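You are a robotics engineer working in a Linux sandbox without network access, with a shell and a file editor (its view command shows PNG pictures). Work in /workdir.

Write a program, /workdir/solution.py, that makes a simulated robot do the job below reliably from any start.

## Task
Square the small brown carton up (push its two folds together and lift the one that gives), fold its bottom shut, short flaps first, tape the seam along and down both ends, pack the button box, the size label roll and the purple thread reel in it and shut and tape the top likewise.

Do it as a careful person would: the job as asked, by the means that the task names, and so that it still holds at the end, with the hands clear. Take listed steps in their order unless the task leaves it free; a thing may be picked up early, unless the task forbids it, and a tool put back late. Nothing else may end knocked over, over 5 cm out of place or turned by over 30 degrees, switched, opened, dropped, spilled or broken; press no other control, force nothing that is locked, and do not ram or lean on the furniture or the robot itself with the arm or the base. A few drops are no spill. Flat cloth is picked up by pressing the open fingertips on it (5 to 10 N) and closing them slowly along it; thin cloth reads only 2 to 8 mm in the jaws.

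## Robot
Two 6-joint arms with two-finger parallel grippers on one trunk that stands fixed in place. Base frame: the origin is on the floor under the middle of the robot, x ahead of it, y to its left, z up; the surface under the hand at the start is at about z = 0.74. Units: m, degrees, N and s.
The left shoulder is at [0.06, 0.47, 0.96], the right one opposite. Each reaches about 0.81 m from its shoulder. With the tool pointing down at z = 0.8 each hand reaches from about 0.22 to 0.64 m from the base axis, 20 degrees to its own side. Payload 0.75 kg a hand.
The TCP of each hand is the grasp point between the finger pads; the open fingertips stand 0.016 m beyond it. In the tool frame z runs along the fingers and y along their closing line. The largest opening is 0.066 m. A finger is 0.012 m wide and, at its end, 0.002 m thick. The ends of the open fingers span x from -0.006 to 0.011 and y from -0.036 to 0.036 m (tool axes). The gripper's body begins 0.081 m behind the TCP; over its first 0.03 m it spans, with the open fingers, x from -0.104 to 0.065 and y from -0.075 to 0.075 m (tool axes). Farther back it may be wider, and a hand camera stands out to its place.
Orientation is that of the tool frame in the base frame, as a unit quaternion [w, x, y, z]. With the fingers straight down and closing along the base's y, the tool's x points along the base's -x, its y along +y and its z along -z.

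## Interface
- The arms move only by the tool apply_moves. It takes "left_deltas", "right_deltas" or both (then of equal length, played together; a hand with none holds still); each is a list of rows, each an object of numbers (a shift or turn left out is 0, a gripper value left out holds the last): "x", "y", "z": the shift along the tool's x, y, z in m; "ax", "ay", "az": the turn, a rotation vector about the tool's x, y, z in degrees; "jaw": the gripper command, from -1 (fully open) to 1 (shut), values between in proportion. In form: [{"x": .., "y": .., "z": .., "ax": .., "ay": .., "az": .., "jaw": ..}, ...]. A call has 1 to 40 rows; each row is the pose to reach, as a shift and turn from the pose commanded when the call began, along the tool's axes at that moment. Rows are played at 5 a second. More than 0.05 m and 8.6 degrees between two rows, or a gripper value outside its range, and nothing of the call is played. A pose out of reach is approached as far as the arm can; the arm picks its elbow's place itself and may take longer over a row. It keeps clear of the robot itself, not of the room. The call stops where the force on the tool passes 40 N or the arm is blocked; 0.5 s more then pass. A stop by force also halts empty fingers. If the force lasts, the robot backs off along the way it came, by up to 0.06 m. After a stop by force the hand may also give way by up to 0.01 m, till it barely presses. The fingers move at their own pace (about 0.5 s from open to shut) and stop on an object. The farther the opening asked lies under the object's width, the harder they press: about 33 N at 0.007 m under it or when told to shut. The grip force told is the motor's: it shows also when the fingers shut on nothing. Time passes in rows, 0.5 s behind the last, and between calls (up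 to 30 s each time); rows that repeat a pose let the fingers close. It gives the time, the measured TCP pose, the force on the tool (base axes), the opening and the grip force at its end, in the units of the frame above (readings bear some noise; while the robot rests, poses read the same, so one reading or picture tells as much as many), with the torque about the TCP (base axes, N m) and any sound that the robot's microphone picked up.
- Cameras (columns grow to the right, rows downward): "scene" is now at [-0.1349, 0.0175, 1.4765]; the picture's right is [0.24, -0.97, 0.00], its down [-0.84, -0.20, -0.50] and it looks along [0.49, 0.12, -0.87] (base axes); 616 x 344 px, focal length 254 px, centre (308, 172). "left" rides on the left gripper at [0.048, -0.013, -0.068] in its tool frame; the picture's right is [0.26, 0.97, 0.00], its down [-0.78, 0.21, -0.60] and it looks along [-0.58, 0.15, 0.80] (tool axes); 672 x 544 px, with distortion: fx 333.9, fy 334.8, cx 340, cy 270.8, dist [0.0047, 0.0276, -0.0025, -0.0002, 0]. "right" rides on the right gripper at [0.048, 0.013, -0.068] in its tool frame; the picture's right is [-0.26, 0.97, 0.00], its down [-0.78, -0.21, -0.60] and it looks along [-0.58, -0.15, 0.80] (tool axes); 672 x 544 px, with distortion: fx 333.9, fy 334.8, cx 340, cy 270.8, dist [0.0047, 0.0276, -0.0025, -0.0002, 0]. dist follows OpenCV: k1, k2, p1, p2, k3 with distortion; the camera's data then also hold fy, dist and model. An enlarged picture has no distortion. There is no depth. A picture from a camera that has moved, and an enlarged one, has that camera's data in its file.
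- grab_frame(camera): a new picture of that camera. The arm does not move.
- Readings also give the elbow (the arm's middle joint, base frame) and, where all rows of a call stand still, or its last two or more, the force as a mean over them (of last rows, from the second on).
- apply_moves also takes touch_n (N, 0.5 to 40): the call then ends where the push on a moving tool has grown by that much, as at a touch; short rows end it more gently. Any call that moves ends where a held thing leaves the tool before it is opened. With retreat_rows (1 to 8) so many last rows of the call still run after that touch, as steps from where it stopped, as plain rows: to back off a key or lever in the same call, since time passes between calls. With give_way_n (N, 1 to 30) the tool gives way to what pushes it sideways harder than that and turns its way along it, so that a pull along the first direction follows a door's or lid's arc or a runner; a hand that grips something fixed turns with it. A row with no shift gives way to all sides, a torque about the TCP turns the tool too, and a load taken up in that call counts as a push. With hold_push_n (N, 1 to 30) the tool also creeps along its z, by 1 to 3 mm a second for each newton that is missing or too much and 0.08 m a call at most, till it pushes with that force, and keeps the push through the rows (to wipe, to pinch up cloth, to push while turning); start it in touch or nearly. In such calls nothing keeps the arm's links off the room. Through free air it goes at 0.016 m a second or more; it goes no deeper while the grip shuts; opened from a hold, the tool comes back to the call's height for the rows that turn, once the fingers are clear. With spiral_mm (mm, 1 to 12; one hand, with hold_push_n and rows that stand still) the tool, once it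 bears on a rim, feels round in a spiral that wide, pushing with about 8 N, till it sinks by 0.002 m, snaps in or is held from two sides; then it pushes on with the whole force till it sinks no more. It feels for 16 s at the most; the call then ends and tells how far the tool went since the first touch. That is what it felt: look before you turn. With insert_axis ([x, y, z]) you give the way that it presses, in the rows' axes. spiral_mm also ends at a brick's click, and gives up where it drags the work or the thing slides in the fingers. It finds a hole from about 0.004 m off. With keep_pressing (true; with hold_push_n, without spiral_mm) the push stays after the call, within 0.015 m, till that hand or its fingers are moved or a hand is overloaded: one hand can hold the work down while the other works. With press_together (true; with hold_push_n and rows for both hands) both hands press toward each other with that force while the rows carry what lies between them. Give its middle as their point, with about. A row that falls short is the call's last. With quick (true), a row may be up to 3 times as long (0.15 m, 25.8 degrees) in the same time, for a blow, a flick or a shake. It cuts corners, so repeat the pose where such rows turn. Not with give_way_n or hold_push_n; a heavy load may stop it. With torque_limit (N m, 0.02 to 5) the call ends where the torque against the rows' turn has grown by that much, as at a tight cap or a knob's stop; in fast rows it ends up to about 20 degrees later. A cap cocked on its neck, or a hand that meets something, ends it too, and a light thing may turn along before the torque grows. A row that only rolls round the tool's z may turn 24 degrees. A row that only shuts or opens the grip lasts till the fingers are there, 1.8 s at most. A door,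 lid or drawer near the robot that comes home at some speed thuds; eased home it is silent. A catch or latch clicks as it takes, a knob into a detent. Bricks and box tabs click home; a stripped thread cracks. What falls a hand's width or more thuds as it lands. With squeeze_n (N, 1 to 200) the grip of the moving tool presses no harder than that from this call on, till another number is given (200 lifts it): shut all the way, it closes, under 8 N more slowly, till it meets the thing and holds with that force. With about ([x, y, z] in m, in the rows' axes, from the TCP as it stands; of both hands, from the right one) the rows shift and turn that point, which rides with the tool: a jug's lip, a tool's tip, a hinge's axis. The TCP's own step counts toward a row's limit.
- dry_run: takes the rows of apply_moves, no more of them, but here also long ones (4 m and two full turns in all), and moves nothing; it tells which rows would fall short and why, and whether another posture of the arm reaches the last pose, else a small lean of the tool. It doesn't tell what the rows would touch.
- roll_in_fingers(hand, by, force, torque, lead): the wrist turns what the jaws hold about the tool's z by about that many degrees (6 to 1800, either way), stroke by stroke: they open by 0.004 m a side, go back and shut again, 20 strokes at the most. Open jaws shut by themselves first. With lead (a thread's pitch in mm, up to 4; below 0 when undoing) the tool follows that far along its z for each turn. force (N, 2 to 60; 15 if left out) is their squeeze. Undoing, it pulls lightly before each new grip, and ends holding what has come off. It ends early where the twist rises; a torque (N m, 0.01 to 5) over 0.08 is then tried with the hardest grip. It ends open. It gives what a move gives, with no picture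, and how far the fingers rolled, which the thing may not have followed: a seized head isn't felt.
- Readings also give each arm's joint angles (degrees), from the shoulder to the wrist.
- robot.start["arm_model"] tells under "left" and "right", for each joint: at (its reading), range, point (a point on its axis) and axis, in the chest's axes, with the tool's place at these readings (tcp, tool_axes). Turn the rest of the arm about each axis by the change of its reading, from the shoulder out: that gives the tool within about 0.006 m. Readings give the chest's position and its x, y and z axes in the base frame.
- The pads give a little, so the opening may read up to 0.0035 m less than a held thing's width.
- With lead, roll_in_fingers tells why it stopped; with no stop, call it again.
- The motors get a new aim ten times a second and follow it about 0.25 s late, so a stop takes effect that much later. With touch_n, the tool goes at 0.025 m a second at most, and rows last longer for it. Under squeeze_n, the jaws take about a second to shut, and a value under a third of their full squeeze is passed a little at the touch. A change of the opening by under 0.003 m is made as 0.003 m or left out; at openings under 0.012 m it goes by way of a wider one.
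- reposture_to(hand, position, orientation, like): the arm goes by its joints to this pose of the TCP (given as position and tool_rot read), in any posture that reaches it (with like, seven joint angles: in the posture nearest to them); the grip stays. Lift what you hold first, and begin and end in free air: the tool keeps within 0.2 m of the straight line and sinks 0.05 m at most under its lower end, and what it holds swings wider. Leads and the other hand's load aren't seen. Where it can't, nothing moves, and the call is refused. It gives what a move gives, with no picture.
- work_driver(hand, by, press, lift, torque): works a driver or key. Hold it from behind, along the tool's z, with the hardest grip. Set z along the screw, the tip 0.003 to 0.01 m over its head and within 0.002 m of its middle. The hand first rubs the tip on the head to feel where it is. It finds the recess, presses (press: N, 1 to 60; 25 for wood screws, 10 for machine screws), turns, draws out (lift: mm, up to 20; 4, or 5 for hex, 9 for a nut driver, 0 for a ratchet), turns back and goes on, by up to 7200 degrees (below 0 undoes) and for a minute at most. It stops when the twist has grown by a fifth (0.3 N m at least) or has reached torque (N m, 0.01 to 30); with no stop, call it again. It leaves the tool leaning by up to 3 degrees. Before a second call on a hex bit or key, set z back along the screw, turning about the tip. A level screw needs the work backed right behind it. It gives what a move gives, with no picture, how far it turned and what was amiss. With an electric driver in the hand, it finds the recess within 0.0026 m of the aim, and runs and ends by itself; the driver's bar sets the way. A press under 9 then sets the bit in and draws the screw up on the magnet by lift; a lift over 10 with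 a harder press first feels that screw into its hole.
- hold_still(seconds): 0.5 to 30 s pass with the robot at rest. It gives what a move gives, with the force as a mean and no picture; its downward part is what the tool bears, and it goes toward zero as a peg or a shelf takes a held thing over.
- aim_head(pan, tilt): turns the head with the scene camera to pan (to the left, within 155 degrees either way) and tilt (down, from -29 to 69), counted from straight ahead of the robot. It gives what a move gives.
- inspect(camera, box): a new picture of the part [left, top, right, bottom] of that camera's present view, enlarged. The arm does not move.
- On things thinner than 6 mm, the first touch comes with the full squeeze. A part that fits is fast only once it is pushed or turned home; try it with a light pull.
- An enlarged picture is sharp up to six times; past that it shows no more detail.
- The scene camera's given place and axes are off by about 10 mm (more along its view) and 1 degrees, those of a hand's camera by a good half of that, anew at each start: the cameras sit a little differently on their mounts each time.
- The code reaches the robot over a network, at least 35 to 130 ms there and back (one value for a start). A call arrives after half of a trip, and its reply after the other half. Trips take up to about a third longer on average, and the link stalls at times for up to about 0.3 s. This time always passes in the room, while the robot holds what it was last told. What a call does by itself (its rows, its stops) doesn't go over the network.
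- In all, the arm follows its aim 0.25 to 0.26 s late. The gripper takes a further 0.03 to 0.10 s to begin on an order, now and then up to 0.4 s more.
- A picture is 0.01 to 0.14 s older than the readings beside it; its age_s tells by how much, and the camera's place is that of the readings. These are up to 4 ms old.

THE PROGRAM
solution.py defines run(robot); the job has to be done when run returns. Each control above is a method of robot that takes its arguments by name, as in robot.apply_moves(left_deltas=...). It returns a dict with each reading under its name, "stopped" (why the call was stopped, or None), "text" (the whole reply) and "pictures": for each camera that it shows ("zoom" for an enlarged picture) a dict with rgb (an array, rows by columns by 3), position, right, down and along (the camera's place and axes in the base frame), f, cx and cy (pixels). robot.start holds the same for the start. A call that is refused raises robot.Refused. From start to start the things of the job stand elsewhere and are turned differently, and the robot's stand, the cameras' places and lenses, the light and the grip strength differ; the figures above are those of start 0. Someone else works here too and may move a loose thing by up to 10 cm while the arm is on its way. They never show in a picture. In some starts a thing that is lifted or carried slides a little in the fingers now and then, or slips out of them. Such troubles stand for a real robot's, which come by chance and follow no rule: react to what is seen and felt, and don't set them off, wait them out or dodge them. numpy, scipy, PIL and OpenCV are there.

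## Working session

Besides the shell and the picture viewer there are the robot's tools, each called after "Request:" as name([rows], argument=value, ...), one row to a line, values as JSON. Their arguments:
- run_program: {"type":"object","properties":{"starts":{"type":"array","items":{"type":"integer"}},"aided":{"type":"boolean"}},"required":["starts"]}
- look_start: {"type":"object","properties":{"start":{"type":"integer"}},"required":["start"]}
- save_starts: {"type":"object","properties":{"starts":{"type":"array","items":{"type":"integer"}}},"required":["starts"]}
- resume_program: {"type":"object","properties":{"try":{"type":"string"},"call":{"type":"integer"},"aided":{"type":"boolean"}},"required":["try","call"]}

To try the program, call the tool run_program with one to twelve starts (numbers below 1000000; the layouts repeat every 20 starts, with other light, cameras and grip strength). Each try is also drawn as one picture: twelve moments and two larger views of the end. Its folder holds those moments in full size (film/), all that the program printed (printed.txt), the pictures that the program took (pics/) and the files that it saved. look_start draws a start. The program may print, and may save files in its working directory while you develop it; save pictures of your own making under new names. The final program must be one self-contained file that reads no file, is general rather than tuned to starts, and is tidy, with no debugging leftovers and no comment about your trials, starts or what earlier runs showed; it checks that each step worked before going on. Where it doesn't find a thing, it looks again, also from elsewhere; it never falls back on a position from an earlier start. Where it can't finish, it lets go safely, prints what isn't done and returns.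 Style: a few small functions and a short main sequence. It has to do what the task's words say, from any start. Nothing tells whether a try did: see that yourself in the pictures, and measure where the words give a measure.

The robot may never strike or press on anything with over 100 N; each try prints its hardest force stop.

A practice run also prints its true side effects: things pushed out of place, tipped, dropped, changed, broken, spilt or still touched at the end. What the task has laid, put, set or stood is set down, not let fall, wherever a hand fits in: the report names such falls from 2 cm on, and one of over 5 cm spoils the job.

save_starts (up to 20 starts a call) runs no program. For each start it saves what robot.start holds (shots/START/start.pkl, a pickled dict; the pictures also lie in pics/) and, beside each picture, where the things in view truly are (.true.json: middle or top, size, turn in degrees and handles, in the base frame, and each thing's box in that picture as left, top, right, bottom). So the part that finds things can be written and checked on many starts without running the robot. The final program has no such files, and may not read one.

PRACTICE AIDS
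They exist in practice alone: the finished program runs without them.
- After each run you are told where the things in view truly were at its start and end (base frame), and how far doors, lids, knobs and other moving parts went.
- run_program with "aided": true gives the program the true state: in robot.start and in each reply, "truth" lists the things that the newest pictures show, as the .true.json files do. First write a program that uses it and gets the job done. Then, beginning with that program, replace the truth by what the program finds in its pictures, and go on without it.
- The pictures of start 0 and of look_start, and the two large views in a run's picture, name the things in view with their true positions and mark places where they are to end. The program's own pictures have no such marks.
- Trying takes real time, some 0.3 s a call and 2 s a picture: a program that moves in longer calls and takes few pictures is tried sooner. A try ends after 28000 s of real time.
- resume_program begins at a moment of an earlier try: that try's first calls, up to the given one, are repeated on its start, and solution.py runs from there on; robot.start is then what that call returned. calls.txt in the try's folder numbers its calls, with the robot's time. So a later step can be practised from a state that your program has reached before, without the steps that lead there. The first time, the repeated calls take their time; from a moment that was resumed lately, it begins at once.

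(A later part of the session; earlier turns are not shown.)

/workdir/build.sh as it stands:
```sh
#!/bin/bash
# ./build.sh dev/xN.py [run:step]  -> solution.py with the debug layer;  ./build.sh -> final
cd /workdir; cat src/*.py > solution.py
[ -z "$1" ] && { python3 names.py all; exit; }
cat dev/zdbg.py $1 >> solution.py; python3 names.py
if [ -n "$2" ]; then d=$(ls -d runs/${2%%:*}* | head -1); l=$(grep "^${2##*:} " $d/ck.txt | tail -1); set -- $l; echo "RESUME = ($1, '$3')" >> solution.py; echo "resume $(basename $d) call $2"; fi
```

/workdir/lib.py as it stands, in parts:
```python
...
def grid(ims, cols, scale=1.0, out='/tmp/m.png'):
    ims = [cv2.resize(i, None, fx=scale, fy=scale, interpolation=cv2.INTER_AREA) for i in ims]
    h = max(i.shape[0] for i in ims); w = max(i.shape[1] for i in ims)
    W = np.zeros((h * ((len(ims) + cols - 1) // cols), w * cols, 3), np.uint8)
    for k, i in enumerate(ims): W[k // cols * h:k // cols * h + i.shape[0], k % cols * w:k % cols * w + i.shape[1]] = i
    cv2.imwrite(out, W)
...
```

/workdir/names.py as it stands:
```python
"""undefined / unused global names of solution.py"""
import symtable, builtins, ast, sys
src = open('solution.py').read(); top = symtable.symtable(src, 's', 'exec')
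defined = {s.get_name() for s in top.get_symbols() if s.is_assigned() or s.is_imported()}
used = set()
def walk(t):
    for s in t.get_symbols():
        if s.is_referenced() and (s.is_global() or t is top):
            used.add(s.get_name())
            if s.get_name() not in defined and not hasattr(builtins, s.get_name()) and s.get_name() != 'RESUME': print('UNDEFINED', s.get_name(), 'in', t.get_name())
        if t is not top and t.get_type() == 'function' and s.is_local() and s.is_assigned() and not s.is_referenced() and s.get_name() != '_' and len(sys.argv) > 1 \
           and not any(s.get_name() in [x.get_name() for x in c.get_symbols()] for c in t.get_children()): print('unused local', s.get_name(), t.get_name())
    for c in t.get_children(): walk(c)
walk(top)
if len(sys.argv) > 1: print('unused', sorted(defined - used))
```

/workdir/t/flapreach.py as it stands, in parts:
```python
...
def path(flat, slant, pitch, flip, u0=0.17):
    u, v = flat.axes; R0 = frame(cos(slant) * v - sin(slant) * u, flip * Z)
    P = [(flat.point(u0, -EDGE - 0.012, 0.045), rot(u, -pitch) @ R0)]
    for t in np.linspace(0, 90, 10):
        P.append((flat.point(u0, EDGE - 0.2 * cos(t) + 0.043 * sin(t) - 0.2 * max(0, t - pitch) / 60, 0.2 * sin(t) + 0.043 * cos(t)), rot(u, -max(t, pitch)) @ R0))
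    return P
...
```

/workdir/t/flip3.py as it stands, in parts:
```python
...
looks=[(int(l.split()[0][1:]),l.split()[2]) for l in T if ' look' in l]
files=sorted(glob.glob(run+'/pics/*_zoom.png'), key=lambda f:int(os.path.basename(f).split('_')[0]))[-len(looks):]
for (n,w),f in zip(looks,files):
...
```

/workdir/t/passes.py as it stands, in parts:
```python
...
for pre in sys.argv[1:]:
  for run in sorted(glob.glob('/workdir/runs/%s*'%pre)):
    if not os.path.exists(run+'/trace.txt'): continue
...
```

```bash
cd /workdir; python3 t/passes.py 114 | tail -30; for d in runs/114_*; do echo "$d $(grep -c DROPPED $d/log.txt) drops; $(grep 'TAPE' $d/log.txt | awk '{printf "%s%s ", substr($2,1,1), substr($3,1,1)}') $(grep -h 'FAILED\|failed\|MOVED' $d/log.txt | tr -s ' \n' ' ')"; done; python3 - <<'EOF'
import sys; sys.path.insert(0,'/workdir')
from lib import *
import os
ims=[]
for d in sorted(glob.glob('/workdir/runs/114_*')):
    f=sorted(glob.glob(d+'/pics/*_zoom.png'), key=lambda f:int(os.path.basename(f).split('_')[0]))[-1]
    a=cv2.imread(f)[:, 130:490]; b=cv2.resize(cv2.imread(d+'/far.png'),None,fx=344/544,fy=344/544,interpolation=cv2.INTER_AREA)
    im=np.hstack([a,b]); cv2.putText(im,d[-3:],(5,20),0,0.7,(0,255,255),2); ims.append(im)
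grid(ims,3,0.7)
EOF
```

```text
114_190 0 far[- - r r r -] y4 z-12 top[r rrr - rr] y -4/9 -3/5 -3/-2 -2/-4 grip 10 -7 ok
114_190 1 far[r sr - r r -] y2 z-9 top[r rr r rr] y -7/5 -3/1 3/1 -3/-7 grip 0 -5 ok
114_191 0 far[- - r r r -] y-2 z-7 top[r rr r rr] y 1/-3 8/-2 7/-5 11/-5 grip 1 -12 ok
114_191 1 far[r r - sr r -] y1 z-17 top[r rrr r rr] y 7/-4 6/-4 8/-8 9/-7 grip 9 -15 ok
114_194 0 far[- - - r rr -] y0 z-17 top[r rr r rr] y 6/2 10/3 8/3 11/3 grip 11 -11 ok
114_194 1 far[r - - sr r r] y4 z-16 top[r rr r rr] y 9/1 6/-2 11/-1 11/-2 grip 12 -12 ok
114_195 0 far[- - - r r r] y-1 z-16 top[r rrr - rrr] y 5/12 5/12 2/7 8/5 grip 9 -6 ok
114_195 1 far[r - - sr r r] y4 z-16 top[r rr r rr] y 10/4 6/-1 10/0 15/2 grip 9 -9 ok
114_196 0 far[- - - r r r] y-2 z-16 top[r rrr r rr] y -1/6 -7/-1 -8/-8 -6/-10 grip 13 -2 ok
114_196 1 far[r r - sr r r] y-2 z-15 top[r rrr r rr] y -2/1 -2/0 2/3 8/4 grip 15 -3 ok
114_197 0 far[- - - r r r] y-6 z-22 top[r rrr r rr] y 4/-3 2/-4 1/-6 7/-3 grip 13 -2 ok
114_197 1 far[r - r sr r r] y0 z-20 top[r rrr - rrr] y 5/1 0/-2 3/-2 8/-1 grip 15 -3 ok
114_198 0 far[r - - r r r] y0 z-3 top[- rrr r rr] y 2/-3 11/0 13/-2 15/-2 grip 2 -16 ok
114_198 1 far[rsr - sr r r -] y0 z-9 top[- srrrr r rr] y 1/-2 8/-1 14/-1 12/-3 grip -1 -15 FAIL
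114_198 2 far[rsr sr - r r r] y-7 z-8 top[r rrr r rr] y -4/-6 0/-8 7/-8 5/-12 grip -1 -14 ok
114_199 0 far[- r - r r r] y0 z-6 top[r rrr r rr] y 8/1 10/1 9/-1 16/5 grip 6 -14 ok
114_199 1 far[r - sr r r r] y1 z-13 top[r rr r rr] y 8/2 10/2 13/2 13/-1 grip 6 -14 ok
114_210 0 far[- - r r r -] y-1 z-10 top[r rrr r rr] y -8/7 -2/6 1/2 0/-2 grip 5 -7 ok
114_210 1 far[r sr - r r -] y-1 z-8 top[r rr r rr] y -9/6 -1/8 5/7 3/4 grip 7 -7 ok
114_211 0 far[- - - r r r] y2 z-10 top[r rr r rr] y 5/-1 5/-3 7/-5 7/-4 grip 11 -14 ok
114_211 1 far[r - sr r - r] y2 z-14 top[r rrr r rr] y 5/0 6/-3 11/-3 12/-6 grip 10 -15 ok
114_212 0 far[- - - r r -] y-2 z-16 top[r rr r rr] y 8/-3 10/-1 9/-5 13/-5 grip 9 -14 ok
114_212 1 far[r - r sr r rr] y4 z-21 top[r rr r rr] y 14/-3 11/-5 15/-5 19/-7 grip 10 -14 ok
114_213 0 far[- - - r r r] y-3 z-14 top[r rrr - rrr] y 6/-1 5/0 3/-3 3/-6 grip 12 -6 ok
114_213 1 far[r - sr r r r] y-4 z-13 top[r rrr r rr] y 2/-7 1/-9 4/-7 3/-12 grip 9 -4 ok
runs/114_start190 1 drops; rT sT rT sT  
runs/114_start191 0 drops; rT sT rT sT  
runs/114_start194 0 drops; rT sT rT sT  
runs/114_start195 0 drops; rT sT rT sT  
runs/114_start196 0 drops; rT sT rT sT  
runs/114_start197 0 drops; rT sT rT sT  
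runs/114_start198 0 drops; rT sT rF rT sT  
runs/114_start199 0 drops; rT sT rT sT  
runs/114_start210 0 drops; rT sT rT sT  
runs/114_start211 0 drops; rT sT rT sT  
runs/114_start212 2 drops; rT sT rT sT  
runs/114_start213 1 drops; rT sT rT sT  
```

View /tmp/m.png

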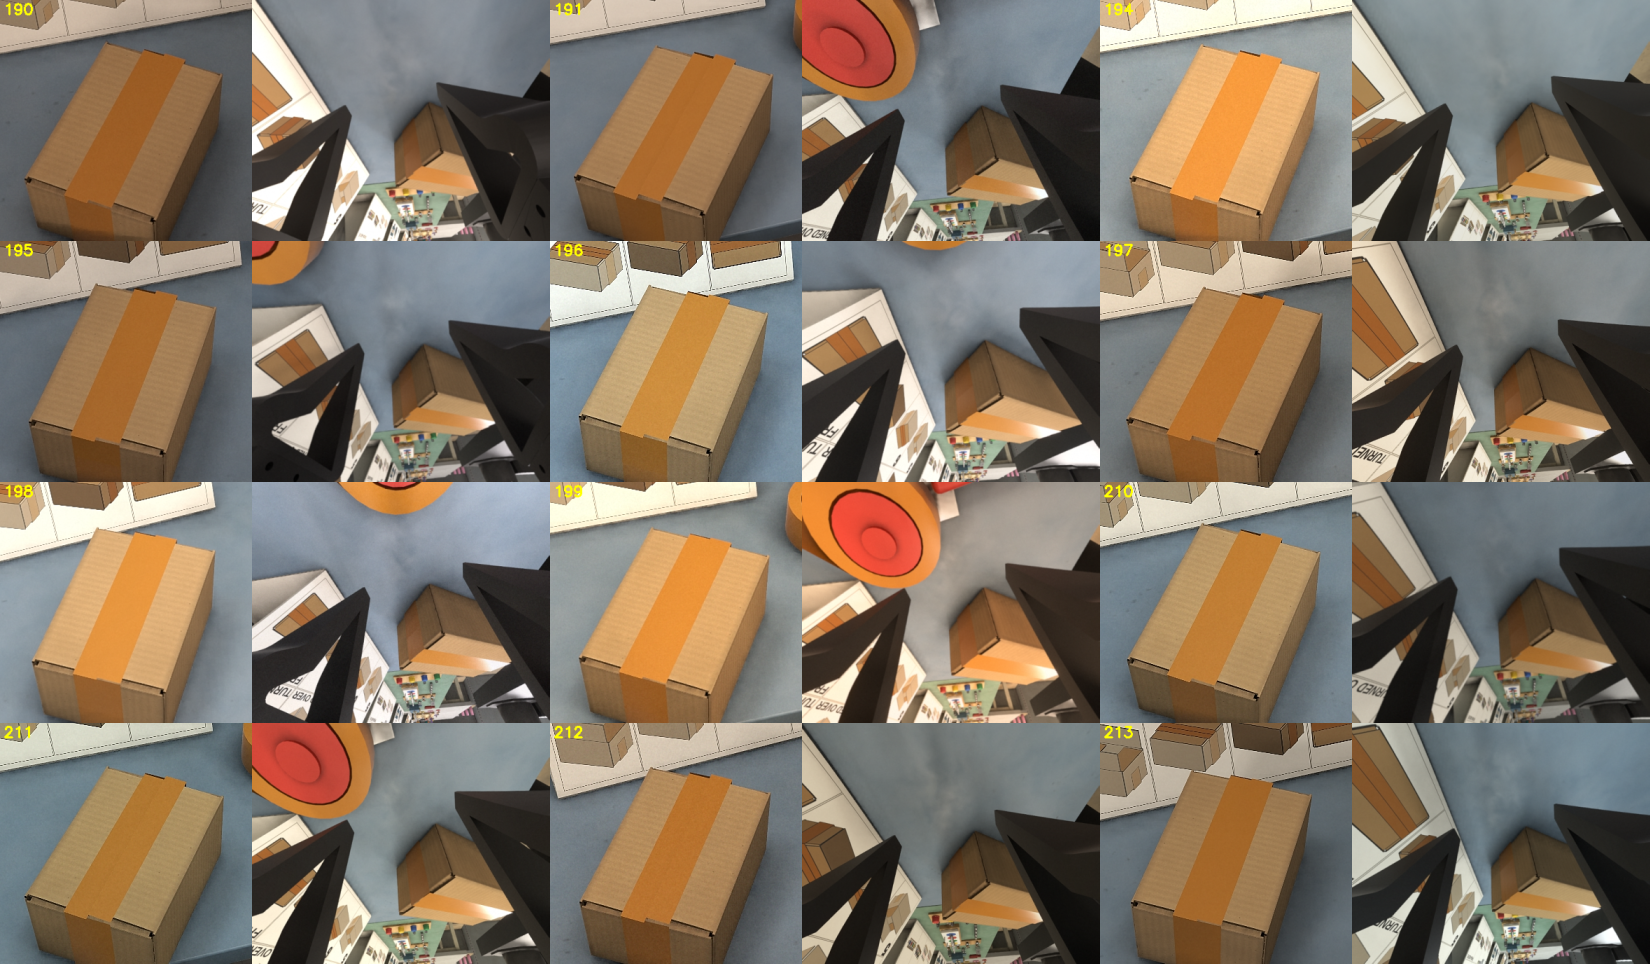

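```bash
cd /workdir && ./build.sh && cp solution.py final_115.py && wc -l solution.py && python3 names.py | head; grep -n "truth\|open(\|pickle\|imwrite\|log(" solution.py; awk 'length>145' solution.py | wc -l; ls runs | sed 's/.*_start//' | sort -n | uniq | tr '\n' ' '
```

```text
unused local p subdivide
unused local R subdivide
unused local jaw subdivide
unused local floor travel
unused local picture genexpr
unused local count blobs
unused local labels blobs
unused local turn placed
unused local covered agreement
unused local nudge calibrate
unused local shifts see_box
unused local along drag_into_reach
unused local steep tipping_path
unused local lower_tip tipping_path
unused local turns overbend
unused local side carrying_paths
unused local flip carrying_paths
unused local lean carrying_paths
unused local M poses
unused local pitch poses
unused local axis bending_path
unused local p gun_lying
unused local roll gun_lying
unused local along handle_grasps
unused local up handle_grasps
unused local turn sliding_paths
unused local stages sliding_paths
unused local p sliding_paths
unused local R sliding_paths
unused local stages righting_paths
unused local p righting_paths
unused local R righting_paths
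unused local lag tape_near_end
unused local across tape_shows
unused local aside straddle
unused local bare free_places
unused local foot free_places
unused ['run']
1742 solution.py
1
0 1 2 3 4 5 6 7 9 10 12 13 17 21 22 23 24 25 26 27 28 29 30 31 32 33 34 35 36 37 38 39 40 41 42 43 44 45 47 48 51 52 53 54 55 56 58 59 65 67 72 73 93 100 101 102 103 104 105 106 107 108 109 110 111 112 113 114 115 117 132 133 134 150 151 152 153 154 155 156 157 158 159 163 172 173 180 181 182 183 184 185 186 187 188 189 190 191 192 193 194 195 196 197 198 199 200 201 202 203 204 205 206 207 208 209 210 211 212 213 226 
```

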